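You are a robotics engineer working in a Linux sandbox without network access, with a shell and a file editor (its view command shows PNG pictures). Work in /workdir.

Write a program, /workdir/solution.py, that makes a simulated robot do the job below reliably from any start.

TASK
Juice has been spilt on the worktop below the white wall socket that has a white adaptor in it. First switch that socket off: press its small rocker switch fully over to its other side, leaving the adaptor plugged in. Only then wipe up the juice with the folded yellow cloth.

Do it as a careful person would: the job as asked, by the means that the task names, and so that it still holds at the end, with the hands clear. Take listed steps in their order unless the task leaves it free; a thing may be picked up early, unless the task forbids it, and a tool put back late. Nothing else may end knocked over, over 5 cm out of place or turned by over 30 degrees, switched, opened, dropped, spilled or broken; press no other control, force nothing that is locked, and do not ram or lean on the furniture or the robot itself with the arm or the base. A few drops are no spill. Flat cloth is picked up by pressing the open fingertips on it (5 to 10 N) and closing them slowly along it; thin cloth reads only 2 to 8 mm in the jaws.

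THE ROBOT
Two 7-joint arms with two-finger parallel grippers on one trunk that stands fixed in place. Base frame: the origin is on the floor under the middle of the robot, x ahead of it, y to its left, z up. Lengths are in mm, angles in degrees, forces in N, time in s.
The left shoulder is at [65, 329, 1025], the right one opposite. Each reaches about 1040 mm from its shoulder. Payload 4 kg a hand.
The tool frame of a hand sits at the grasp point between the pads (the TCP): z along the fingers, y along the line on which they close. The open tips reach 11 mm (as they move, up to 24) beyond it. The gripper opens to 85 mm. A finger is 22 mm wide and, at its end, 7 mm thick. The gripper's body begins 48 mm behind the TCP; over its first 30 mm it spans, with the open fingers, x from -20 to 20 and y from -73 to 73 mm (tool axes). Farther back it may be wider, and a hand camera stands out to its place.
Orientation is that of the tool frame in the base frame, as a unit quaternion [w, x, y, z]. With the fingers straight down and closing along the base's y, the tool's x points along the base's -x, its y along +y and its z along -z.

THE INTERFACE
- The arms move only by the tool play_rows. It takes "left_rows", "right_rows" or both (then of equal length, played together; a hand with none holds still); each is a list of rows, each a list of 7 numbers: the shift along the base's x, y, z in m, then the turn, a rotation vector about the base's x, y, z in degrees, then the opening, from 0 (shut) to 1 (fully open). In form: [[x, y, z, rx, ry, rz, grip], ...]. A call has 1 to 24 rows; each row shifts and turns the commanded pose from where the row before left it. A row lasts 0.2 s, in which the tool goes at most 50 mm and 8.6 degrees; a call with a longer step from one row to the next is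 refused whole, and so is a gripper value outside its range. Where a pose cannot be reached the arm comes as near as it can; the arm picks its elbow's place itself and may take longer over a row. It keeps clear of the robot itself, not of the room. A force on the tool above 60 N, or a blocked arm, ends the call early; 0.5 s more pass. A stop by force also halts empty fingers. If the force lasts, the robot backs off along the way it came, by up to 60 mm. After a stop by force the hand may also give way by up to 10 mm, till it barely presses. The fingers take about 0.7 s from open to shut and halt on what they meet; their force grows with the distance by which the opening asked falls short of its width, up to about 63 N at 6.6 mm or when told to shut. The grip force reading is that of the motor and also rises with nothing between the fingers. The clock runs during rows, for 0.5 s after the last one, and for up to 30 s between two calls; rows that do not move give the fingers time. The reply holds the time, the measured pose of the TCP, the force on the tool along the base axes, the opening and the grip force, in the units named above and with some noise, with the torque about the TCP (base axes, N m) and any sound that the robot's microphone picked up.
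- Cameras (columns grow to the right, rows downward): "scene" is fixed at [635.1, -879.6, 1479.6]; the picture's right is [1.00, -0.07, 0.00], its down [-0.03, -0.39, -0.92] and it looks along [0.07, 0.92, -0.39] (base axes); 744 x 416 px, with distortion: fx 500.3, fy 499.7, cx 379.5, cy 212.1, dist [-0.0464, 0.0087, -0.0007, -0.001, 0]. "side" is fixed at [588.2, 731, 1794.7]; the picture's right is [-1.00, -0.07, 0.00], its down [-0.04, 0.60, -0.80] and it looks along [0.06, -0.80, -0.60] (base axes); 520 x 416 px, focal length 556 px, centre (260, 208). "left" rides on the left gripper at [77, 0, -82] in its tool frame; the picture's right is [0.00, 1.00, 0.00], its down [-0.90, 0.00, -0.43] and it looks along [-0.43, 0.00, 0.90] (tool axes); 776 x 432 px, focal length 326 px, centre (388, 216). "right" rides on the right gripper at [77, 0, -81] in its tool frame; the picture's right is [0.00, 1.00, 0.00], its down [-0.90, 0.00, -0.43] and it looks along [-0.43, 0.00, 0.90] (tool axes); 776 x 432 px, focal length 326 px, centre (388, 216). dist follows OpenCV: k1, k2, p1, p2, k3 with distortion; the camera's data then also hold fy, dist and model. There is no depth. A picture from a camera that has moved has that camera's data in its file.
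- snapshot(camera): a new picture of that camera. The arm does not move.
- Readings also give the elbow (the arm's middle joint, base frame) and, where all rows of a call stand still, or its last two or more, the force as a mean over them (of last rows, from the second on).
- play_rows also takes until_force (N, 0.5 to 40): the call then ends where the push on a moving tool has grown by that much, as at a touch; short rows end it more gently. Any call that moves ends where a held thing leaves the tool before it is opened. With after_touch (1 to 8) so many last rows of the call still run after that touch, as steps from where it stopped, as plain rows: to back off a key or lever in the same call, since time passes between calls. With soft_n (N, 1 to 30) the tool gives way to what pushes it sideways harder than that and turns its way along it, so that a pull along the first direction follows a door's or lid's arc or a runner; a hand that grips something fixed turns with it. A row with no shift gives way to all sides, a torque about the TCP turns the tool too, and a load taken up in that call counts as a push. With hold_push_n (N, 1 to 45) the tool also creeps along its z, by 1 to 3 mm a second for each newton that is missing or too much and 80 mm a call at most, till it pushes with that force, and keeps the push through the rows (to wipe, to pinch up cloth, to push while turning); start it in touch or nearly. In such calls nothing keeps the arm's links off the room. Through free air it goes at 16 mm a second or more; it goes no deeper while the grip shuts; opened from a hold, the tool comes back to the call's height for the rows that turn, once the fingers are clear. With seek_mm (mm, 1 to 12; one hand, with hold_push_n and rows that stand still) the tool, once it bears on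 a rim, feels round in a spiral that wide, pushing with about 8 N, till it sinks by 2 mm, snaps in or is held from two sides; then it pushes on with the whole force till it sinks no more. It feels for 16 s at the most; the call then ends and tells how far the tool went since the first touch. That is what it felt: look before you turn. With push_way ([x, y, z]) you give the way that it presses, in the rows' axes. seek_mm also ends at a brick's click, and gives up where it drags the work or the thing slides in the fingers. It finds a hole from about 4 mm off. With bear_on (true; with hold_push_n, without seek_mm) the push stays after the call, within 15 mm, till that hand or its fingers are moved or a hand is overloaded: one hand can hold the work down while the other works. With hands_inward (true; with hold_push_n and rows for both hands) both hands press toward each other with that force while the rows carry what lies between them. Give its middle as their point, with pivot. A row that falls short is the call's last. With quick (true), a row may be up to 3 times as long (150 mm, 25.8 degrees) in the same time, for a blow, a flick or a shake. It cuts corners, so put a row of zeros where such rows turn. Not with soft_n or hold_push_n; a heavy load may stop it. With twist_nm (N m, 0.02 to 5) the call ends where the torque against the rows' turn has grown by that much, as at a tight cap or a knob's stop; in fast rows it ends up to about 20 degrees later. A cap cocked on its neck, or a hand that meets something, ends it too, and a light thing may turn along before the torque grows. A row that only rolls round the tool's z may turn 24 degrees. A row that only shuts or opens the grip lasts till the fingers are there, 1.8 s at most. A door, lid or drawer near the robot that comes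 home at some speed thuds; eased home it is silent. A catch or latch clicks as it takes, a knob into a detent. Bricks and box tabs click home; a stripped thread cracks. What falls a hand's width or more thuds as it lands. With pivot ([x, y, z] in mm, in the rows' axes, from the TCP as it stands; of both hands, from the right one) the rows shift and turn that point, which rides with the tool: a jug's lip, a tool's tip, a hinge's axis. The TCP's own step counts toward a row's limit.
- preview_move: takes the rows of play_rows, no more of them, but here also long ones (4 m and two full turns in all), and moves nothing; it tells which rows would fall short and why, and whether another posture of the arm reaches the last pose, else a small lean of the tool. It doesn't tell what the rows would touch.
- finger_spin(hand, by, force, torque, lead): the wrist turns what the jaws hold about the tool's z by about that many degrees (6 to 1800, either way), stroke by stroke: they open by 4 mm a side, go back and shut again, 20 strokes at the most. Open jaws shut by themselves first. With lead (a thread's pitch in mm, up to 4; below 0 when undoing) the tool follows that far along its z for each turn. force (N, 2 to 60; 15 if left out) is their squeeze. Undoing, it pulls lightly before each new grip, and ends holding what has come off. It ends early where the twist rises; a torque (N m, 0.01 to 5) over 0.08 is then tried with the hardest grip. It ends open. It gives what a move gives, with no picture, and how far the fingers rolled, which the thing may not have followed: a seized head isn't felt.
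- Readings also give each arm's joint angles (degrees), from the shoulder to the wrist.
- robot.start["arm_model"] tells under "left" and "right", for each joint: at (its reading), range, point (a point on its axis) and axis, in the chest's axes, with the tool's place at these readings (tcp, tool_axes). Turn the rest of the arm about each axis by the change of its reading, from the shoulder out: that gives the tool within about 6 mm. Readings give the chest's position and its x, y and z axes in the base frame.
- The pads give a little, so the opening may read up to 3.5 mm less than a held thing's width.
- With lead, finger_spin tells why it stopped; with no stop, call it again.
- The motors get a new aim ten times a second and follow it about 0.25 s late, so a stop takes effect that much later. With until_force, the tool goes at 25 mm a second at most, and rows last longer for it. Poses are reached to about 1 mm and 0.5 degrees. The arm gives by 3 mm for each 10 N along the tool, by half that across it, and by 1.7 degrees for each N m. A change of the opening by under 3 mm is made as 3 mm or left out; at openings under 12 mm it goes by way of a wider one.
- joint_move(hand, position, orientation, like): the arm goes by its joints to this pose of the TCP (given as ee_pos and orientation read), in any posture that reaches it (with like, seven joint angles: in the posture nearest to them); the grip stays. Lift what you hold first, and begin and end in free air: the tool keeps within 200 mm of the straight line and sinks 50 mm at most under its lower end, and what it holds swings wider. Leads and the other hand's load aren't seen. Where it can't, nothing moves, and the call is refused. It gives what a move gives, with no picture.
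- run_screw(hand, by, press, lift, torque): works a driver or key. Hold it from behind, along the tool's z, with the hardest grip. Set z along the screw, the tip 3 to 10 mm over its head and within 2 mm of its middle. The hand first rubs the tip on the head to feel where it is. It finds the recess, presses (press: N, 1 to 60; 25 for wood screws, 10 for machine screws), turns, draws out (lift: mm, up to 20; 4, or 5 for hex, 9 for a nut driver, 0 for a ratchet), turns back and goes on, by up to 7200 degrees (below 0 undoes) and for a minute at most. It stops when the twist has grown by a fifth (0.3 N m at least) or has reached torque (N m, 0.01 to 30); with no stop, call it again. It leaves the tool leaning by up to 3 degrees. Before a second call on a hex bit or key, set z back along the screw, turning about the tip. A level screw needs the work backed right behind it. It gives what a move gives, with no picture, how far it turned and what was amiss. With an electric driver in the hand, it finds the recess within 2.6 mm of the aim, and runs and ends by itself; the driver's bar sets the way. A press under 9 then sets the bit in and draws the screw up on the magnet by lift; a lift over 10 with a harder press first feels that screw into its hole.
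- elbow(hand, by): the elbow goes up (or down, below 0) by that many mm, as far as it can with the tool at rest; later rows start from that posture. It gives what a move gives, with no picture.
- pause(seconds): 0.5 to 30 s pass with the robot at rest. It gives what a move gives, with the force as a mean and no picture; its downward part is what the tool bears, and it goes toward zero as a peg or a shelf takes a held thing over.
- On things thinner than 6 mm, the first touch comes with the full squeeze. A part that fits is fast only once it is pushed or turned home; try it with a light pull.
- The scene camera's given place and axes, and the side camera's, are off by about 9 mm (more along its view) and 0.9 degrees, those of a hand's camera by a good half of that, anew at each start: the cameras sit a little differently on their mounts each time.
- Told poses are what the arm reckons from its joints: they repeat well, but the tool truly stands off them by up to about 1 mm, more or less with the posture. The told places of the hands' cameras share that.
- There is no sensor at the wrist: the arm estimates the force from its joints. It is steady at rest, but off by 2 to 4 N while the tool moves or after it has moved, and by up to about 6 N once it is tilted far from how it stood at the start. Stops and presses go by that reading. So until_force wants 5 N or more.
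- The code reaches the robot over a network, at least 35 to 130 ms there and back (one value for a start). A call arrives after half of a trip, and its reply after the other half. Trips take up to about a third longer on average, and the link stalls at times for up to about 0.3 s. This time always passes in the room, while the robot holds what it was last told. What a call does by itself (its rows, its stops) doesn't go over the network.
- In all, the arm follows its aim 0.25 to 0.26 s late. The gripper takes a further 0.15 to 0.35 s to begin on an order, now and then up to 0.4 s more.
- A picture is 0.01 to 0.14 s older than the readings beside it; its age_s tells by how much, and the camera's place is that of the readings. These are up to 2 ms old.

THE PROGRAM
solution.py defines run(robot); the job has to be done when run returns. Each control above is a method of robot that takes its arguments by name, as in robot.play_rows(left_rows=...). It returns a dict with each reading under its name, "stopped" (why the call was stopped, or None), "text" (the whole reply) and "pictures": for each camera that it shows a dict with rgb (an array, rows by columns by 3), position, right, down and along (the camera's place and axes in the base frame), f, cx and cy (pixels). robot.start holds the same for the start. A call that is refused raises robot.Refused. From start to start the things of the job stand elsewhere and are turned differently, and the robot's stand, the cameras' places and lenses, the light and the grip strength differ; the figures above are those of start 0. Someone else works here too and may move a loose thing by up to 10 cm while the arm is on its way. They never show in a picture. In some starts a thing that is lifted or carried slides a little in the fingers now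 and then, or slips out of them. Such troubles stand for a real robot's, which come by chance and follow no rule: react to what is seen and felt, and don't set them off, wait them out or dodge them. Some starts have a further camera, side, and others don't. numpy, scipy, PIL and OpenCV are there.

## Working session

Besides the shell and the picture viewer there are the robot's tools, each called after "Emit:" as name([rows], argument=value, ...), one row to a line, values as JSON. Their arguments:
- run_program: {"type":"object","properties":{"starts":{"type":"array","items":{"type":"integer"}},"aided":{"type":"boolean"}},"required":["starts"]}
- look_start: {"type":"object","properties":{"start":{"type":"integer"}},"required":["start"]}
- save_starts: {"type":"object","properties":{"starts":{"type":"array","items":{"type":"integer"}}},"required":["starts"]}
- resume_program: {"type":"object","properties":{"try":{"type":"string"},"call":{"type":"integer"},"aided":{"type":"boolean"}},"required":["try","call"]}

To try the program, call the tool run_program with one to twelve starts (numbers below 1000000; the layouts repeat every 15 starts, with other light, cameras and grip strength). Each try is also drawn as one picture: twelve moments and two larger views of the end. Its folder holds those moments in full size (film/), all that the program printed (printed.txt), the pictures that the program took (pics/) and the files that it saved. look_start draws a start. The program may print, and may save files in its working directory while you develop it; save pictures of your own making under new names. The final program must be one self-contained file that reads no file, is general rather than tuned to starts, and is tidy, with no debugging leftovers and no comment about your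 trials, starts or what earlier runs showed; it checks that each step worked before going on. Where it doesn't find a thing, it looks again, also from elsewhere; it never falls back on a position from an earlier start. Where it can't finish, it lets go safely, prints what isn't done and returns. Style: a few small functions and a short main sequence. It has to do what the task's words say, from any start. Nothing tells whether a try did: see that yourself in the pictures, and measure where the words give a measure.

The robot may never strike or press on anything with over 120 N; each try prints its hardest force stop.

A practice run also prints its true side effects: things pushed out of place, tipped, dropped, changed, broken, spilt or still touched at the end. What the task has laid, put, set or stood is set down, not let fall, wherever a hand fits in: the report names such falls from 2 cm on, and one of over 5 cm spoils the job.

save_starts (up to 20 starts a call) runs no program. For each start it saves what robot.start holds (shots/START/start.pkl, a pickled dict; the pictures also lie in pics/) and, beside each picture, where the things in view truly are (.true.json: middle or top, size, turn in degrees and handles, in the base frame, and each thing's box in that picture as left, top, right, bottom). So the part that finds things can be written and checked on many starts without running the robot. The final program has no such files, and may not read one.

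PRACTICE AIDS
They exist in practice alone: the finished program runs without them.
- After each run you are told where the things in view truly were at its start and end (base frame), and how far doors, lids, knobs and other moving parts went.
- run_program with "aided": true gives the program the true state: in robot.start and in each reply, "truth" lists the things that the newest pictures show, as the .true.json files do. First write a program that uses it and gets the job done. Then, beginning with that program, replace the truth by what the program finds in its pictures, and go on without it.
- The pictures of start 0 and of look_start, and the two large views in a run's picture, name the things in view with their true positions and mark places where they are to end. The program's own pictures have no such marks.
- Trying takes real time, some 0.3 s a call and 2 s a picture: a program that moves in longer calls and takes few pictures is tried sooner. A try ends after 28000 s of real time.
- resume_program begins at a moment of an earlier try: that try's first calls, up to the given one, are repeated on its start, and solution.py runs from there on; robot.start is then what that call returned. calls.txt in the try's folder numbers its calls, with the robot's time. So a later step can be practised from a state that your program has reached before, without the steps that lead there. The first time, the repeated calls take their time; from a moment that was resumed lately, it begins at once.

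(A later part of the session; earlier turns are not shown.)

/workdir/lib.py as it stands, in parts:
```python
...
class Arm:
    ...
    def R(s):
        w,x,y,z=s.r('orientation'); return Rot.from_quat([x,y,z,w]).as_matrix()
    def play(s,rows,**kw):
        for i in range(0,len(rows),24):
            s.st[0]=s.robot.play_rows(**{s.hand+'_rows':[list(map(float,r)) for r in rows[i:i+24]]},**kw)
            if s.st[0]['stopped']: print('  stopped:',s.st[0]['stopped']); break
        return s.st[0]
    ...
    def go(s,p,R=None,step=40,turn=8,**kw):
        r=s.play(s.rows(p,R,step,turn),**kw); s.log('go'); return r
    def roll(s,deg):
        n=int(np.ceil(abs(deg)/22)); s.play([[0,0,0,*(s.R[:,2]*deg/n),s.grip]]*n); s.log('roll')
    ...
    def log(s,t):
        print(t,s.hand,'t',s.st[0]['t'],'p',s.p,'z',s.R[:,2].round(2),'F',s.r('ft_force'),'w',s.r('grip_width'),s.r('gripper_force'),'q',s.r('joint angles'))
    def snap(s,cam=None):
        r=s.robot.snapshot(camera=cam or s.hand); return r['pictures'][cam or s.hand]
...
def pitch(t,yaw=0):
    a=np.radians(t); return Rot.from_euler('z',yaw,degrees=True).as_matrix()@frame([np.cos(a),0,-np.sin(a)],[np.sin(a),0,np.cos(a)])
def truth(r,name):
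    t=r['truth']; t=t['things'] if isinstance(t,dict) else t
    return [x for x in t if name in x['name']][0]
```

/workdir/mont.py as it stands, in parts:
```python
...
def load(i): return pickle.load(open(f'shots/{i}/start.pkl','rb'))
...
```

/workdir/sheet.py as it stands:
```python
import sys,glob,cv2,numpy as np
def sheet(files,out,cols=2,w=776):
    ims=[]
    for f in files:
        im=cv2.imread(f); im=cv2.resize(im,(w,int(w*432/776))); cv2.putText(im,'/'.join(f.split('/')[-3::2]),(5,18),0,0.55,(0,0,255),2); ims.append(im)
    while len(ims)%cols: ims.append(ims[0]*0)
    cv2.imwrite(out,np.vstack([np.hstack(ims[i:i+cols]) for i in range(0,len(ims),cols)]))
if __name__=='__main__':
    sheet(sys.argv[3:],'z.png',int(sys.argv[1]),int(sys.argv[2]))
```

View /workdir/z.png

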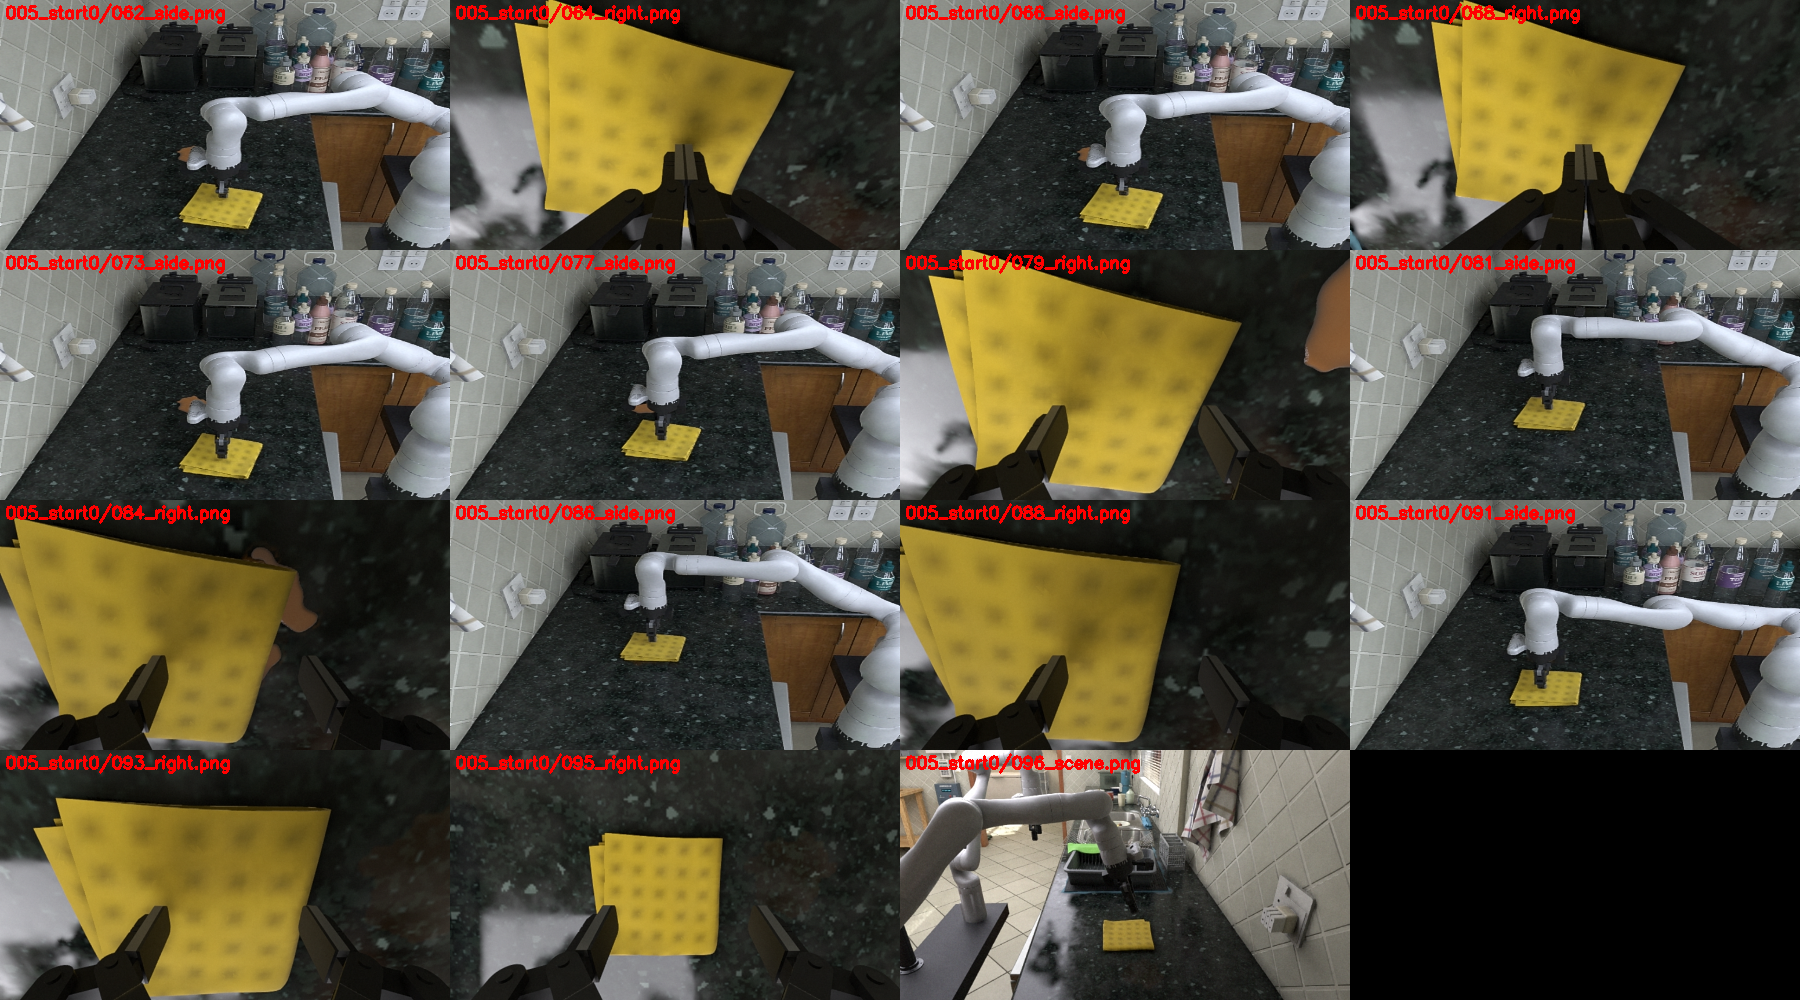

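```bash
cd /workdir; cat > solution.py <<'E'
import sys; sys.path.insert(0,'/workdir')
from lib import *
def run(robot):
    st=[robot.start]; a=Arm(robot,'right',st); l=Arm(robot,'left',st)
    a.log=lambda t:None
    def cl():
        r=robot.snapshot(camera='side'); x=truth(r,'folded'); return np.array(x['centre']),x['yaw']
    l.go([300,430,l.p[2]])
    a.go([450,-260,1260]); a.roll(180); a.grip=0.6
    a.go([520,-100,1270],pitch(55,20)); a.snap()
    def leg(pt,yaw,d,F,step,off=(0,0)):
        c,y0=cl(); R=pitch(pt,yaw); edge=R@np.array([-11,0,21])
        p=c+[*off,10]-edge
        a.go(p+[0,0,40],R); a.go(p+[0,0,12],R)
        a.go(p-[0,0,15],step=2,until_force=6); p0=a.p; 
        n=int(np.ceil(np.linalg.norm(d)/step))
        r=a.play([[0,0,0,0,0,0,a.grip]]*4+[[d[0]/n/1000,d[1]/n/1000,0,0,0,0,a.grip]]*n,hold_push_n=F,push_way=[0,0,-1])
        p1=a.p; f=a.r('ft_force'); c1,y1=cl(); a.snap()
        print('pitch',pt,'F',F,'step',step,'edge z',(p0+edge)[2].round(1),'hand',(p1-p0).round(0),'cloth',c1-c,'yaw',y1-y0,'f',f,'w',a.r('grip_width'),'q',a.r('joint angles'))
        a.go(a.p+[0,0,30]); 
    leg(30,29,(-130,-80),10,10,(-25,-15))
    leg(45,25,(-130,-30),10,10)
    leg(60,25,(-100,-100),10,10)
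    leg(80,20,(0,-200),10,10)
    leg(80,20,(0,200),10,20)
    leg(80,20,(0,-200),18,20)
    leg(80,20,(0,200),5,20)
    leg(45,20,(200,0),10,15)
    leg(45,20,(-200,0),10,30)
E
sed -i "s/if s.st\[0\]\['stopped'\]: print('  stopped:',s.st\[0\]\['stopped'\]); break/if s.st[0]['stopped']:\n                if 'as was asked' not in s.st[0]['stopped']: print('  stopped:',s.st[0]['stopped'])\n                break/" lib.py
```

```text
(no output)
```

Emit:
run_program(starts=[7], aided=true)

```text
start 7: the program ran to its end; ended at 105 s after 77 calls; force stops 0; side effects: none; picture: runs/006_start7/film.png
truly, at the start (base frame, mm): wall socket switch middle [1074.0, -242.0, 1168.0], turned to 24.0 degrees (shut 0.0, open 24.0); folded cleaning cloth middle [939.0, 159.0, 910.0], turned 97.0 degrees
truly, at the end (base frame, mm): wall socket switch middle [1074.0, -242.0, 1168.0], turned to 24.0 degrees (shut 0.0, open 24.0); folded cleaning cloth middle [597.0, -47.0, 910.0], turned 102.0 degrees; dishwasher power button middle [354.0, -75.0, 776.0], slid to -0.0 (shut 0.0, open 3.0); dishwasher start button middle [357.0, -30.0, 753.0], slid to -0.0 (shut 0.0, open 3.0); dishwasher half load button middle [359.0, 8.0, 753.0], slid to -0.0 (shut 0.0, open 3.0); dishwasher cancel button middle [362.0, 45.0, 753.0], slid to -0.0 (shut 0.0, open 3.0); dishwasher programme dial middle [364.0, 170.0, 772.0], turned to -0.0 degrees (shut 0.0, open 120.0)
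truly, parts that move: wall socket switch turns from 0 (shut) to 24 (open) degrees: 24 at the start, 24 to 24 on the way, 24 at the end; dishwasher cancel button slides from 0 (shut) to 3 (open) mm: -0 at the start, -0 to -0 on the way, -0 at the end; dishwasher half load button slides from 0 (shut) to 3 (open) mm: -0 at the start, -0 to -0 on the way, -0 at the end; dishwasher programme dial turns from 0 (shut) to 120 (open) degrees: -0 at the start, -0 to -0 on the way, -0 at the end; dishwasher start button slides from 0 (shut) to 3 (open) mm: -0 at the start, -0 to -0 on the way, -0 at the end; dishwasher power button slides from 0 (shut) to 3 (open) mm: -0 at the start, -0 to -0 on the way, -0 at the end
go left t 3.6 p [ 302.6  420.7 1265.8] z [ 0. -0. -1.] F [ 0.1 -0.9  0.5] w 85.1 0.1 q [ 70.4 -17.8  59.1  70.5  17.  117.7 175.6]
pitch 30 F 10 step 10 edge z 920.2 hand [-126.  -79.   -1.] cloth [-123.  -76.    0.] yaw -1.0 f [ 2.   3.  10.4] w 51.3 q [ 21.7  49.5 -11.3  84.7 -14.8 -16.2  21.9]
pitch 45 F 10 step 10 edge z 920.0 hand [-127.  -29.   -0.] cloth [-123.  -28.    0.] yaw 0.0 f [ 4.1  1.8 10.9] w 51.3 q [ 43.2  39.1  14.7  90.5 -16.4   5.6   5. ]
pitch 60 F 10 step 10 edge z 920.2 hand [-98. -98.  -0.] cloth [-94. -87.   0.] yaw -1.0 f [ 2.8  2.7 13.9] w 51.7 q [ 35.8  27.4   9.8 100.1  -8.4  21.7   3.9]
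pitch 80 F 10 step 10 edge z 920.2 hand [   1. -199.   -0.] cloth [  -5. -156.    0.] yaw 2.0 f [0.2 2.8 9. ] w 51.7 q [15.2 31.  10.  85.4 -9.8 54.2 17.9]
pitch 80 F 10 step 20 edge z 920.0 hand [  1. 198.  -0.] cloth [  8. 150.   0.] yaw 1.0 f [-1.6 -1.4  9.6] w 51.7 q [38.5 42.4 10.5 64.2 -5.4 64.2 -9.6]
pitch 80 F 18 step 20 edge z 920.1 hand [   3. -195.   -0.] cloth [  -3. -157.    0.] yaw 3.0 f [ 0.9  7.1 22.1] w 51.3 q [12.  31.1  6.2 85.4 -8.2 53.  17.2]
pitch 80 F 5 step 20 edge z 920.3 hand [  0. 200.  -0.] cloth [  7. 141.   0.] yaw 1.0 f [0.6 0.3 5.1] w 50.5 q [ 36.4  42.1   7.5  64.6  -2.9  63.9 -10.2]
pitch 45 F 10 step 15 edge z 920.2 hand [200.   2.   0.] cloth [189.  12.   0.] yaw 2.0 f [-3.5  0.4 11.5] w 50.5 q [17.6 44.8 -4.4 76.7 10.5 13.2 -8.5]
pitch 45 F 10 step 30 edge z 920.3 hand [-196.    1.   -0.] cloth [-191.    2.    0.] yaw -2.0 f [ 3.8  0.1 11.7] w 50.5 q [ 48.4  26.6  21.7 116.6   3.6  -7.2 -16.6]
```

```bash
cd /workdir; ls; ls runs; python3 - <<'E'
s=open('solution.py').read()
i=s.index("    leg(30,29")
s=s[:i]+'''    a.grip=0
    leg(80,15,(0,-150),10,15); leg(80,15,(0,150),10,15)
    leg(45,15,(0,-150),10,15); leg(45,15,(0,150),10,15)
    leg(45,15,(150,0),10,15); leg(45,15,(-150,0),10,15)
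    a.grip=0.6
    leg(45,15,(0,-150),10,15); leg(45,15,(0,150),10,15)
    leg(80,15,(0,-150),10,5); leg(80,15,(0,150),10,40)
    a.grip=1
    leg(60,15,(0,-150),10,15); leg(60,15,(0,150),10,15)
'''
s=s.replace("edge=R@np.array([-11,0,21])","edge=R@np.array([-11,0,{0:24,0.6:21,1:11}[a.grip]])").replace("c1,y1=cl(); a.snap()","c1,y1=cl()").replace("print('pitch',pt,","print('grip',a.grip,'pitch',pt,").replace(",'q',a.r('joint angles'))",")")
s=s.replace("        r=a.play([[0,0,0,0,0,0,a.grip]]*4+[[d[0]/n/1000,d[1]/n/1000,0,0,0,0,a.grip]]*n,","        r=a.play([[0,0,0,0,0,0,a.grip]]*4+[[d[0]/n/1000,d[1]/n/1000,0,0,0,0,a.grip]]*n,")
open('solution.py','w').write(s)
E
```

```text
__pycache__
kin.py
lib.py
m_left.png
m_right.png
m_scene.png
m_side.png
mont.py
pics
runs
sheet.py
shots
solution.py
start0
z.png
002_start0
003_start0
004_start0
005_start0
006_start7
```

Emit:
run_program(starts=[10], aided=true)

```text
start 10: the program ran to its end; ended at 137 s after 90 calls; force stops 0; side effects: none; picture: runs/007_start10/film.png
truly, at the start (base frame, mm): wall socket switch middle [1074.0, -242.0, 1168.0], turned to 24.0 degrees (shut 0.0, open 24.0); folded cleaning cloth middle [648.0, 73.0, 910.0], turned -156.0 degrees; mixer bottle cap middle [187.0, -636.0, 1208.0], turned -140.0 degrees
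truly, at the end (base frame, mm): wall socket switch middle [1074.0, -242.0, 1168.0], turned to 24.0 degrees (shut 0.0, open 24.0); folded cleaning cloth middle [663.0, 59.0, 910.0], turned -141.0 degrees; dishwasher cancel button middle [362.0, 45.0, 753.0], slid to -0.0 (shut 0.0, open 3.0); dishwasher programme dial middle [364.0, 170.0, 772.0], turned to -0.0 degrees (shut 0.0, open 120.0); dishwasher half load button middle [359.0, 8.0, 753.0], slid to -0.0 (shut 0.0, open 3.0); dishwasher start button middle [357.0, -30.0, 753.0], slid to -0.0 (shut 0.0, open 3.0); dishwasher power button middle [354.0, -75.0, 776.0], slid to -0.0 (shut 0.0, open 3.0); plastic dish drainer middle [682.0, 462.0, 949.0], turned -96.0 degrees
truly, parts that move: wall socket switch turns from 0 (shut) to 24 (open) degrees: 24 at the start, 24 to 24 on the way, 24 at the end; dishwasher programme dial turns from 0 (shut) to 120 (open) degrees: -0 at the start, -0 to -0 on the way, -0 at the end; dishwasher cancel button slides from 0 (shut) to 3 (open) mm: -0 at the start, -0 to -0 on the way, -0 at the end; dishwasher half load button slides from 0 (shut) to 3 (open) mm: -0 at the start, -0 to -0 on the way, -0 at the end; dishwasher start button slides from 0 (shut) to 3 (open) mm: -0 at the start, -0 to -0 on the way, -0 at the end; dishwasher power button slides from 0 (shut) to 3 (open) mm: -0 at the start, -0 to -0 on the way, -0 at the end
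go left t 3.4 p [ 302.2  417.6 1265.8] z [-0. -0. -1.] F [ 0.3 -0.1  1. ] w 85.2 0.1 q [ 69.8 -17.5  58.5  70.6  16.6 117.6 175.5]
grip 0 pitch 80 F 10 step 15 edge z 916.7 hand [   1. -148.    0.] cloth [   2. -123.    0.] yaw 3.0 f [0.8 1.4 9.1] w 0.0
grip 0 pitch 80 F 10 step 15 edge z 916.9 hand [  1. 148.  -0.] cloth [  5. 121.   0.] yaw 1.0 f [-0.1 -2.3 11.4] w 0.0
grip 0 pitch 45 F 10 step 15 edge z 917.4 hand [   2. -147.   -0.] cloth [   5. -136.    0.] yaw 1.0 f [ 1.9  4.3 11.2] w 0.0
grip 0 pitch 45 F 10 step 15 edge z 917.2 hand [  1. 149.   0.] cloth [  6. 135.   0.] yaw -1.0 f [ 1.7 -0.3  8.7] w 0.0
grip 0 pitch 45 F 10 step 15 edge z 917.3 hand [150.   1.  -1.] cloth [136.   5.   0.] yaw 2.0 f [ 0.  -0.4  9.3] w 0.0
grip 0 pitch 45 F 10 step 15 edge z 916.2 hand [-148.   -0.    1.] cloth [-131.    2.    0.] yaw 3.0 f [1.6 0.8 8.2] w 0.0
grip 0.6 pitch 45 F 10 step 15 edge z 917.2 hand [   0. -148.   -1.] cloth [  -8. -119.    0.] yaw 9.0 f [3.5 2.8 8.6] w 51.1
grip 0.6 pitch 45 F 10 step 15 edge z 917.1 hand [  0. 148.  -0.] cloth [  5. 125.   0.] yaw -1.0 f [ 2.1 -2.   8.8] w 51.1
grip 0.6 pitch 80 F 10 step 5 edge z 916.3 hand [   2. -148.    0.] cloth [  -4. -132.    0.] yaw -1.0 f [-0.2  3.2 10.8] w 51.5
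grip 0.6 pitch 80 F 10 step 40 edge z 917.0 hand [  0. 147.  -1.] cloth [  4. 102.   0.] yaw -1.0 f [ 0.2 -3.2  8.4] w 51.1
grip 1 pitch 60 F 10 step 15 edge z 917.3 hand [   0. -147.   -1.] cloth [  -2. -136.    0.] yaw 0.0 f [ 0.7  3.  11.1] w 85.6
grip 1 pitch 60 F 10 step 15 edge z 917.2 hand [ -0. 149.  -0.] cloth [  0. 142.   0.] yaw -1.0 f [ 1.1 -2.8 10. ] w 85.2
```

```bash
cd /workdir; cat > solution.py <<'E'
import sys; sys.path.insert(0,'/workdir')
from lib import *
def run(robot):
    st=[robot.start]; a=Arm(robot,'right',st); l=Arm(robot,'left',st)
    a.log=lambda t:None
    sh=np.array([65,329,0]); d=l.p-sh; ang=20-np.degrees(np.arctan2(d[1],d[0])); Z=Rot.from_euler('z',ang,degrees=True).as_matrix()
    l.go(sh+Z@d,Z@l.R)
    a.roll(180)
    a.go([520,-120,1270],pitch(50,10)); a.snap()
    a.go([600,-300,1200],pitch(50,0)); a.snap()
    sw=np.array(truth(robot.start,'socket')['pivot'])
    y=sw[1]+47
    a.go([730,y,1200],pitch(0)); a.snap()
    a.go([840,y+40,1180],pitch(0)); a.snap()
    rz=lambda t:Rot.from_euler('z',t,degrees=True).as_matrix()
    a.go([960,sw[1]+25,1160],pitch(0)@rz(40)); a.snap()
    a.go([960,sw[1]+25,1160],pitch(0)@rz(-40)); a.snap()
    a.go([960,sw[1]+25,1200],pitch(15)); a.snap()
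    a.go([985,sw[1],1130],pitch(-10)); a.snap()
    a.log=Arm.log; a.log(a,'end')
E
```

```text
(no output)
```

Emit:
run_program(starts=[1,2,3,4,5,6,8,9,11,12], aided=true)

```text
start 1: the program ran to its end; ended at 28 s after 18 calls; force stops 0; side effects: folded cloth was laid on the spill, not wiped over it; picture: runs/008_start1/film.png
truly, at the start (base frame, mm): wall socket switch middle [1074.0, -242.0, 1168.0], turned to 24.0 degrees (shut 0.0, open 24.0); folded cleaning cloth middle [548.0, -76.0, 910.0], turned -36.0 degrees; mixer bottle cap middle [187.0, -636.0, 1208.0], turned -140.0 degrees; mixer bottle cap middle [297.0, -688.0, 1208.0], turned -152.0 degrees
truly, at the end (base frame, mm): wall socket switch middle [1074.0, -242.0, 1168.0], turned to 24.0 degrees (shut 0.0, open 24.0); folded cleaning cloth middle [548.0, -76.0, 910.0], turned -36.0 degrees; plug adaptor middle [1057.0, -280.0, 1112.0], turned -90.0 degrees; cleaning cloth middle [584.0, 676.0, 970.0], its own corners [[467.0, 786.0, 965.0], [472.0, 572.0, 976.0], [717.0, 584.0, 987.0], [694.0, 766.0, 928.0]], 87% lying open; plastic dish drainer middle [682.0, 462.0, 949.0], turned -96.0 degrees; big fryer plug middle [952.0, -604.0, 900.0], turned 67.0 degrees
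truly, parts that move: wall socket switch turns from 0 (shut) to 24 (open) degrees: 24 at the start, 24 to 24 on the way, 24 at the end
go left t 3.3 p [ 417.9  456.9 1267.9] z [ 0. -0. -1.] F [ 0.8 -1.1  1.4] w 85.3 0.2 q [ -6.4  13.8  21.3  49.5  -5.7 117.5 147.3]
end right t 27.7 p [ 985.  -241.3 1130.6] z [0.99 0.   0.17] F [-1.3  2.1  0.9] w 85.3 0.1 q [  -4.    62.   -28.4   62.5  172.9   44.7 -149. ]

start 2: the program ran to its end; ended at 25 s after 18 calls; force stops 0; side effects: folded cloth was laid on the spill, not wiped over it; picture: runs/008_start2/film.png
truly, at the start (base frame, mm): wall socket switch middle [1074.0, -242.0, 1168.0], turned to 24.0 degrees (shut 0.0, open 24.0); folded cleaning cloth middle [914.0, 39.0, 910.0], turned 168.0 degrees
truly, at the end (base frame, mm): wall socket switch middle [1074.0, -242.0, 1168.0], turned to 24.0 degrees (shut 0.0, open 24.0); folded cleaning cloth middle [914.0, 39.0, 910.0], turned 168.0 degrees; plug adaptor middle [1057.0, -280.0, 1112.0], turned -90.0 degrees; cleaning cloth middle [584.0, 676.0, 970.0], its own corners [[467.0, 786.0, 965.0], [472.0, 572.0, 976.0], [717.0, 584.0, 987.0], [694.0, 766.0, 928.0]], 87% lying open; big fryer plug middle [952.0, -604.0, 900.0], turned 67.0 degrees; plastic dish drainer middle [682.0, 462.0, 949.0], turned -96.0 degrees
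truly, parts that move: wall socket switch turns from 0 (shut) to 24 (open) degrees: 24 at the start, 24 to 24 on the way, 24 at the end
go left t 2.6 p [ 402.6  452.1 1267.2] z [ 0. -0. -1.] F [0.8 1.5 0. ] w 85.0 0.1 q [ -4.4  11.1  22.5  53.3  -4.9 116.3 148.6]
end right t 24.8 p [ 983.9 -241.8 1129.1] z [ 0.99 -0.    0.17] F [1.3 5.  2.6] w 85.0 0.1 q [ 33.4  71.6  65.6  65.  -14.4 -32.9 -47.3]

start 3: the program ran to its end; ended at 26 s after 18 calls; force stops 0; side effects: folded cloth was laid on the spill, not wiped over it; picture: runs/008_start3/film.png
truly, at the start (base frame, mm): wall socket switch middle [1074.0, -242.0, 1168.0], turned to 24.0 degrees (shut 0.0, open 24.0); folded cleaning cloth middle [786.0, 2.0, 910.0], turned 93.0 degrees
truly, at the end (base frame, mm): wall socket switch middle [1074.0, -242.0, 1168.0], turned to 24.0 degrees (shut 0.0, open 24.0); folded cleaning cloth middle [786.0, 2.0, 910.0], turned 93.0 degrees; plug adaptor middle [1057.0, -280.0, 1112.0], turned -90.0 degrees; cleaning cloth middle [584.0, 676.0, 970.0], its own corners [[467.0, 786.0, 965.0], [472.0, 572.0, 976.0], [717.0, 584.0, 987.0], [694.0, 766.0, 928.0]], 87% lying open; plastic dish drainer middle [682.0, 462.0, 949.0], turned -96.0 degrees; big fryer plug middle [952.0, -604.0, 900.0], turned 67.0 degrees
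truly, parts that move: wall socket switch turns from 0 (shut) to 24 (open) degrees: 24 at the start, 24 to 24 on the way, 24 at the end
go left t 2.4 p [ 410.8  456.2 1267.3] z [ 0. -0. -1.] F [1.2 0.7 1. ] w 85.2 0.0 q [ -4.6  12.7  23.9  51.2  -6.  117.1 148.5]
end right t 25.6 p [ 984.9 -240.8 1129.9] z [0.98 0.01 0.18] F [-1.3  5.9 -4.5] w 85.2 0.3 q [ 32.4  70.8  63.2  64.7 -14.3 -34.3 -44.8]

start 4: the program ran to its end; ended at 25 s after 18 calls; force stops 0; side effects: folded cloth was laid on the spill, not wiped over it; picture: runs/008_start4/film.png
truly, at the start (base frame, mm): wall socket switch middle [1074.0, -242.0, 1168.0], turned to 24.0 degrees (shut 0.0, open 24.0); folded cleaning cloth middle [485.0, 130.0, 910.0], turned -85.0 degrees
truly, at the end (base frame, mm): wall socket switch middle [1074.0, -242.0, 1168.0], turned to 24.0 degrees (shut 0.0, open 24.0); folded cleaning cloth middle [485.0, 130.0, 910.0], turned -85.0 degrees; plug adaptor middle [1057.0, -280.0, 1112.0], turned -90.0 degrees; cleaning cloth middle [584.0, 676.0, 970.0], its own corners [[467.0, 786.0, 965.0], [472.0, 572.0, 976.0], [717.0, 584.0, 987.0], [694.0, 766.0, 928.0]], 87% lying open; plastic dish drainer middle [682.0, 462.0, 949.0], turned -96.0 degrees; big fryer plug middle [952.0, -604.0, 900.0], turned 67.0 degrees
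truly, parts that move: wall socket switch turns from 0 (shut) to 24 (open) degrees: 24 at the start, 24 to 24 on the way, 24 at the end
go left t 2.5 p [ 417.2  457.6 1267.6] z [-0. -0. -1.] F [ 0.8 -0.7 -1.3] w 85.1 0.1 q [ -4.8  13.9  24.3  49.7  -6.5 117.6 148.1]
end right t 24.4 p [ 985.3 -243.3 1129.3] z [ 0.99 -0.    0.17] F [-2.9 -3.3  1.1] w 85.1 0.1 q [ 33.   71.7  65.6  64.8 -14.  -33.3 -47.6]

start 5: the program ran to its end; ended at 24 s after 18 calls; force stops 0; side effects: folded cloth was laid on the spill, not wiped over it; picture: runs/008_start5/film.png
truly, at the start (base frame, mm): wall socket switch middle [1074.0, -242.0, 1168.0], turned to 24.0 degrees (shut 0.0, open 24.0); folded cleaning cloth middle [799.0, 67.0, 910.0], turned 28.0 degrees; plastic dish drainer middle [682.0, 462.0, 949.0], turned -96.0 degrees; dishwasher programme dial middle [364.0, 170.0, 772.0], turned to -0.0 degrees (shut 0.0, open 120.0); cleaning cloth middle [584.0, 676.0, 970.0], its own corners [[467.0, 786.0, 965.0], [472.0, 572.0, 976.0], [717.0, 584.0, 987.0], [694.0, 766.0, 928.0]], 87% lying open; mixer bottle cap middle [187.0, -636.0, 1208.0], turned -140.0 degrees
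truly, at the end (base frame, mm): wall socket switch middle [1074.0, -242.0, 1168.0], turned to 24.0 degrees (shut 0.0, open 24.0); folded cleaning cloth middle [799.0, 67.0, 910.0], turned 28.0 degrees; plug adaptor middle [1057.0, -280.0, 1112.0], turned -90.0 degrees; cleaning cloth middle [584.0, 676.0, 970.0], its own corners [[467.0, 786.0, 965.0], [472.0, 572.0, 976.0], [717.0, 584.0, 987.0], [694.0, 766.0, 928.0]], 87% lying open; plastic dish drainer middle [682.0, 462.0, 949.0], turned -96.0 degrees; big fryer plug middle [952.0, -604.0, 900.0], turned 67.0 degrees; dishwasher programme dial middle [364.0, 170.0, 772.0], turned to -0.0 degrees (shut 0.0, open 120.0)
truly, parts that move: wall socket switch turns from 0 (shut) to 24 (open) degrees: 24 at the start, 24 to 24 on the way, 24 at the end; dishwasher programme dial turns from 0 (shut) to 120 (open) degrees: -0 at the start, -0 to -0 on the way, -0 at the end
go left t 1.4 p [ 355.   434.9 1129.5] z [ 0. -0. -1.] F [-0.9 -0.6  0.4] w 85.1 0.0 q [-127.1  -19.4  -78.6   89.9  -19.2   94.  -150.8]
end right t 23.4 p [ 984.5 -241.9 1128.3] z [0.99 0.   0.17] F [ 2.  -5.7 -0.8] w 85.1 0.1 q [ 32.8  70.9  63.9  65.  -14.  -33.5 -45.7]

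start 6: the program ran to its end; ended at 24 s after 18 calls; force stops 0; side effects: folded cloth was laid on the spill, not wiped over it; picture: runs/008_start6/film.png
truly, at the start (base frame, mm): wall socket switch middle [1074.0, -242.0, 1168.0], turned to 24.0 degrees (shut 0.0, open 24.0); folded cleaning cloth middle [501.0, 69.0, 910.0], turned -155.0 degrees; plastic dish drainer middle [682.0, 462.0, 949.0], turned -96.0 degrees; dishwasher programme dial middle [364.0, 170.0, 772.0], turned to -0.0 degrees (shut 0.0, open 120.0); cleaning cloth middle [584.0, 676.0, 970.0], its own corners [[467.0, 786.0, 965.0], [472.0, 572.0, 976.0], [717.0, 584.0, 987.0], [694.0, 766.0, 928.0]], 87% lying open
truly, at the end (base frame, mm): wall socket switch middle [1074.0, -242.0, 1168.0], turned to 24.0 degrees (shut 0.0, open 24.0); folded cleaning cloth middle [501.0, 69.0, 910.0], turned -155.0 degrees; plug adaptor middle [1057.0, -280.0, 1112.0], turned -90.0 degrees; cleaning cloth middle [584.0, 676.0, 970.0], its own corners [[467.0, 786.0, 965.0], [472.0, 572.0, 976.0], [717.0, 584.0, 987.0], [694.0, 766.0, 928.0]], 87% lying open; plastic dish drainer middle [682.0, 462.0, 949.0], turned -96.0 degrees; big fryer plug middle [952.0, -604.0, 900.0], turned 67.0 degrees; dishwasher programme dial middle [364.0, 170.0, 772.0], turned to -0.0 degrees (shut 0.0, open 120.0)
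truly, parts that move: wall socket switch turns from 0 (shut) to 24 (open) degrees: 24 at the start, 24 to 24 on the way, 24 at the end; dishwasher programme dial turns from 0 (shut) to 120 (open) degrees: -0 at the start, -0 to -0 on the way, -0 at the end
go left t 1.2 p [ 354.3  435.  1129.2] z [ 0. -0. -1.] F [-0.3 -1.3  0.9] w 85.2 0.0 q [ 94.9 -38.8  62.3  93.   34.8 104.3 132.2]
end right t 24.4 p [ 985.6 -241.6 1129.6] z [0.99 0.   0.17] F [-1.4  3.8 -0.5] w 85.2 0.1 q [ 32.4  70.6  63.   64.6 -14.1 -33.6 -44.7]

start 8: the program ran to its end; ended at 24 s after 18 calls; force stops 0; side effects: folded cloth was laid on the spill, not wiped over it; picture: runs/008_start8/film.png
truly, at the start (base frame, mm): wall socket switch middle [1073.0, -292.0, 1168.0], turned to 24.0 degrees (shut 0.0, open 24.0); folded cleaning cloth middle [746.0, -61.0, 910.0], turned 1.0 degrees; plastic dish drainer middle [682.0, 412.0, 949.0], turned -96.0 degrees; cleaning cloth middle [584.0, 626.0, 970.0], its own corners [[467.0, 736.0, 965.0], [472.0, 522.0, 976.0], [717.0, 534.0, 987.0], [693.0, 716.0, 928.0]], 87% lying open; dishwasher programme dial middle [364.0, 120.0, 772.0], turned to -0.0 degrees (shut 0.0, open 120.0)
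truly, at the end (base frame, mm): wall socket switch middle [1073.0, -292.0, 1168.0], turned to 24.0 degrees (shut 0.0, open 24.0); folded cleaning cloth middle [746.0, -61.0, 910.0], turned 1.0 degrees; plug adaptor middle [1057.0, -330.0, 1112.0], turned -90.0 degrees; cleaning cloth middle [584.0, 626.0, 970.0], its own corners [[467.0, 736.0, 965.0], [472.0, 522.0, 976.0], [717.0, 534.0, 987.0], [693.0, 716.0, 928.0]], 87% lying open; plastic dish drainer middle [682.0, 412.0, 949.0], turned -96.0 degrees; big fryer plug middle [952.0, -654.0, 900.0], turned 67.0 degrees; draining mat middle [705.0, 560.0, 906.0], turned -92.0 degrees; drip towel middle [705.0, 560.0, 902.0], turned -92.0 degrees
truly, parts that move: wall socket switch turns from 0 (shut) to 24 (open) degrees: 24 at the start, 24 to 24 on the way, 24 at the end; dishwasher programme dial turns from 0 (shut) to 120 (open) degrees: -0 at the start, -0 to -0 on the way, -0 at the end
go left t 1.3 p [ 353.9  435.5 1129.1] z [ 0. -0. -1.] F [-0.6 -0.9  1. ] w 85.1 0.2 q [ -88.7   26.7 -103.3   90.    25.9   95.8  148. ]
end right t 24.3 p [ 984.9 -293.3 1128.8] z [0.98 0.   0.18] F [ 2.3 -3.5  3.4] w 85.1 0.1 q [ 26.1  67.4  55.3  66.2  -9.  -39.1 -41.8]

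start 9: the program ran to its end; ended at 24 s after 18 calls; force stops 0; side effects: folded cloth was laid on the spill, not wiped over it; picture: runs/008_start9/film.png
truly, at the start (base frame, mm): wall socket switch middle [1073.0, -292.0, 1168.0], turned to 24.0 degrees (shut 0.0, open 24.0); folded cleaning cloth middle [827.0, 38.0, 910.0], turned 126.0 degrees; plastic dish drainer middle [682.0, 412.0, 949.0], turned -96.0 degrees; cleaning cloth middle [584.0, 626.0, 970.0], its own corners [[467.0, 736.0, 965.0], [472.0, 522.0, 976.0], [717.0, 534.0, 987.0], [693.0, 716.0, 928.0]], 87% lying open; dishwasher programme dial middle [364.0, 120.0, 772.0], turned to -0.0 degrees (shut 0.0, open 120.0)
truly, at the end (base frame, mm): wall socket switch middle [1073.0, -292.0, 1168.0], turned to 24.0 degrees (shut 0.0, open 24.0); folded cleaning cloth middle [827.0, 38.0, 910.0], turned 126.0 degrees; plug adaptor middle [1057.0, -330.0, 1112.0], turned -90.0 degrees; cleaning cloth middle [584.0, 626.0, 970.0], its own corners [[467.0, 736.0, 965.0], [472.0, 522.0, 976.0], [717.0, 534.0, 987.0], [693.0, 716.0, 928.0]], 87% lying open; plastic dish drainer middle [682.0, 412.0, 949.0], turned -96.0 degrees; big fryer plug middle [952.0, -654.0, 900.0], turned 67.0 degrees; draining mat middle [705.0, 560.0, 906.0], turned -92.0 degrees; drip towel middle [705.0, 560.0, 902.0], turned -92.0 degrees
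truly, parts that move: wall socket switch turns from 0 (shut) to 24 (open) degrees: 24 at the start, 24 to 24 on the way, 24 at the end; dishwasher programme dial turns from 0 (shut) to 120 (open) degrees: -0 at the start, -0 to -0 on the way, -0 at the end
go left t 1.7 p [ 354.3  435.1 1129. ] z [-0. -0. -1.] F [ 0.5 -1.3  0.8] w 85.3 0.0 q [  67.7   14.4  109.    93.   -13.7   91.8 -157.2]
end right t 23.6 p [ 985.7 -291.5 1129.8] z [0.99 0.   0.17] F [ 1.7 -4.1 -2.6] w 85.3 0.0 q [ 31.4  77.2  78.6  66.3  -7.5 -36.1 -67.7]

start 11: the program ran to its end; ended at 24 s after 18 calls; force stops 0; side effects: folded cloth was laid on the spill, not wiped over it; picture: runs/008_start11/film.png
truly, at the start (base frame, mm): wall socket switch middle [1074.0, -242.0, 1168.0], turned to 24.0 degrees (shut 0.0, open 24.0); folded cleaning cloth middle [918.0, 137.0, 910.0], turned -75.0 degrees
truly, at the end (base frame, mm): wall socket switch middle [1074.0, -242.0, 1168.0], turned to 24.0 degrees (shut 0.0, open 24.0); folded cleaning cloth middle [918.0, 137.0, 910.0], turned -75.0 degrees; plug adaptor middle [1057.0, -280.0, 1112.0], turned -90.0 degrees; cleaning cloth middle [584.0, 676.0, 970.0], its own corners [[467.0, 786.0, 965.0], [472.0, 572.0, 976.0], [717.0, 584.0, 987.0], [694.0, 766.0, 928.0]], 87% lying open; big fryer plug middle [952.0, -604.0, 900.0], turned 67.0 degrees; plastic dish drainer middle [682.0, 462.0, 949.0], turned -96.0 degrees
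truly, parts that move: wall socket switch turns from 0 (shut) to 24 (open) degrees: 24 at the start, 24 to 24 on the way, 24 at the end
go left t 2.4 p [ 397.3  450.  1267.5] z [-0.   -0.01 -1.  ] F [ 0.8 -3.5 -1. ] w 85.2 0.0 q [ -8.5  10.4  16.4  53.7  -3.6 116.5 148.2]
end right t 23.8 p [ 984.8 -241.1 1129.9] z [0.99 0.   0.17] F [ 3.1 -0.2 -3.9] w 85.2 0.1 q [ 33.   71.1  64.7  64.9 -13.3 -33.3 -47.2]

start 12: the program ran to its end; ended at 25 s after 18 calls; force stops 0; side effects: folded cloth was laid on the spill, not wiped over it; picture: runs/008_start12/film.png
truly, at the start (base frame, mm): wall socket switch middle [1074.0, -242.0, 1168.0], turned to 24.0 degrees (shut 0.0, open 24.0); folded cleaning cloth middle [517.0, 56.0, 910.0], turned -38.0 degrees; plastic dish drainer middle [682.0, 462.0, 949.0], turned -96.0 degrees; dishwasher programme dial middle [364.0, 170.0, 772.0], turned to -0.0 degrees (shut 0.0, open 120.0); cleaning cloth middle [584.0, 676.0, 970.0], its own corners [[467.0, 786.0, 965.0], [472.0, 572.0, 976.0], [717.0, 584.0, 987.0], [694.0, 766.0, 928.0]], 87% lying open
truly, at the end (base frame, mm): wall socket switch middle [1074.0, -242.0, 1168.0], turned to 24.0 degrees (shut 0.0, open 24.0); folded cleaning cloth middle [517.0, 56.0, 910.0], turned -38.0 degrees; plug adaptor middle [1057.0, -280.0, 1112.0], turned -90.0 degrees; cleaning cloth middle [584.0, 676.0, 970.0], its own corners [[467.0, 786.0, 965.0], [472.0, 572.0, 976.0], [717.0, 584.0, 987.0], [694.0, 766.0, 928.0]], 87% lying open; plastic dish drainer middle [682.0, 462.0, 949.0], turned -96.0 degrees; big fryer plug middle [952.0, -604.0, 900.0], turned 67.0 degrees; dishwasher programme dial middle [364.0, 170.0, 772.0], turned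 to -0.0 degrees (shut 0.0, open 120.0)
truly, parts that move: wall socket switch turns from 0 (shut) to 24 (open) degrees: 24 at the start, 24 to 24 on the way, 24 at the end; dishwasher programme dial turns from 0 (shut) to 120 (open) degrees: -0 at the start, -0 to -0 on the way, -0 at the end
go left t 1.2 p [ 354.5  434.5 1129.3] z [-0.   -0.01 -1.  ] F [ 0.  -0.6 -0.9] w 85.1 0.0 q [-126.   -16.   -82.    89.8  -16.1   92.7 -155.2]
end right t 24.6 p [ 985.7 -241.2 1130.1] z [0.98 0.   0.17] F [1.4 1.7 1.9] w 85.1 0.0 q [ 33.1  71.9  65.8  64.6 -14.5 -33.4 -47.4]
```

```bash
cd /workdir; python3 sheet.py 3 520 $(ls runs/008_start11/pics/*_right.png | tail -8) $(ls runs/008_start4/pics/*_right.png | sed -n 2p)
```

```text
(no output)
```

View /workdir/z.png

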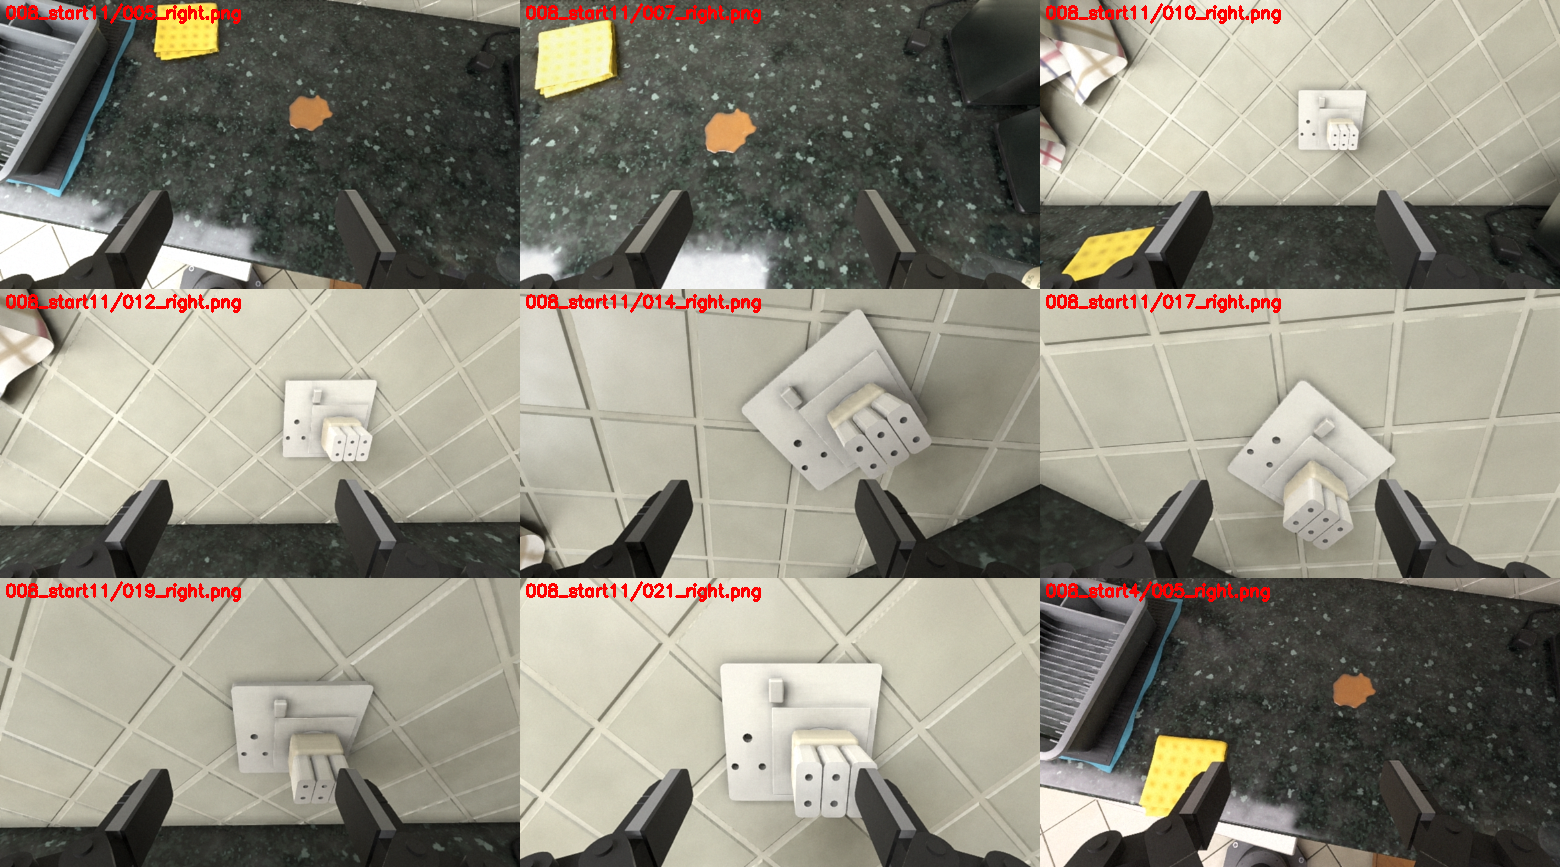

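```bash
cd /workdir; cat > off.py <<'E'
import glob,json,cv2,numpy as np
def pics(run,cam='right',skip0=True):
    out=[]
    for f in sorted(glob.glob(f'{run}/pics/*_{cam}.png')):
        if skip0 and '/000_' in f: continue
        p=json.load(open(f[:-4]+'.json'))
        for k in ('position','right','down','along'): p[k]=np.array(p[k],float)
        p['rgb']=np.ascontiguousarray(cv2.imread(f)[:,:,::-1]); p['file']=f; out.append(p)
    return out
def true(n,name):
    return [t for t in json.load(open(f'/workdir/shots/{n%15}/pics/000_right.true.json'))['things'] if name in t['name']][0]
E
cat > vis.py <<'E'
import itertools
import cv2
import numpy as np
from scipy.optimize import least_squares
from scipy.spatial.transform import Rotation

class View:
    """A picture of the hand camera. `mount` corrects the camera's told place:
    a shift (mm) and a turn (degrees), both in the camera's own axes."""

    def __init__(self, picture, mount=np.zeros(6)):
        self.picture = picture
        self.rgb = np.ascontiguousarray(picture["rgb"], np.uint8)
        axes = np.column_stack([picture[k] for k in ("right", "down", "along")])
        self.origin = np.asarray(picture["position"]) + axes @ mount[:3]
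        self.axes = axes @ Rotation.from_rotvec(mount[3:], degrees=True).as_matrix()
        self.focal, self.centre = picture["f"], np.array([picture["cx"], picture["cy"]]) - 0.5

    def project(self, points):
        local = (np.asarray(points) - self.origin) @ self.axes
        return self.centre + self.focal * local[..., :2] / np.maximum(local[..., 2:], 1.0)

    def rays(self, pixels):
        flat = (np.asarray(pixels, float) - self.centre) / self.focal
        return np.concatenate([flat, np.ones_like(flat[..., :1])], axis=-1) @ self.axes.T

    def on_level(self, pixels, height):
        rays = self.rays(pixels)
        return self.origin + rays * (height - self.origin[2]) / rays[..., 2:]

def dark_spots(view):
    grey = cv2.GaussianBlur(cv2.cvtColor(view.rgb, cv2.COLOR_RGB2GRAY).astype(np.float32), (0, 0), 0.7)
    ground = cv2.morphologyEx(grey, cv2.MORPH_CLOSE, cv2.getStructuringElement(cv2.MORPH_ELLIPSE, (21, 21)))
    depth = 1 - grey / np.maximum(ground, 1)
    bright = ground > 0.5 * np.percentile(grey, 80)
    spots = []
    for level in (0.4, 0.3, 0.2):
        count, labels, stats, middles = cv2.connectedComponentsWithStats(((depth > level) & bright).astype(np.uint8))
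        for i in range(1, count):
            _, _, w, h, area = stats[i]
            if area < 3 or max(w, h) > min(20, 1.6 * min(w, h) + 1) or area < 0.55 * w * h:
                continue
            if all(np.linalg.norm(middles[i] - s) > 4 for s in spots):
                rows, cols = np.nonzero(labels == i)
                spots.append(np.average(np.c_[cols, rows], axis=0, weights=depth[rows, cols] - level))
    return np.reshape(spots, (-1, 2))
E
python3 - <<'E'
from off import *; from vis import *
ims=[]
for n in (1,3,5,9):
    P=pics(f'runs/008_start{n}')
    for p in (P[2],P[4],P[6]):
        v=View(p); s=dark_spots(v); im=p['rgb'][:,:,::-1].copy()
        for u in s: cv2.circle(im,tuple(np.round(u).astype(int)),6,(0,0,255),1)
        ims.append(im[20:340,150:650]); print(n,len(s),end='; ')
cv2.imwrite('z.png',np.vstack([np.hstack(ims[i:i+3]) for i in range(0,12,3)]))
E
```

```text
1 33; 1 28; 1 22; 3 26; 3 35; 3 31; 5 28; 5 28; 5 22; 9 50; 9 36; 9 32; 
```

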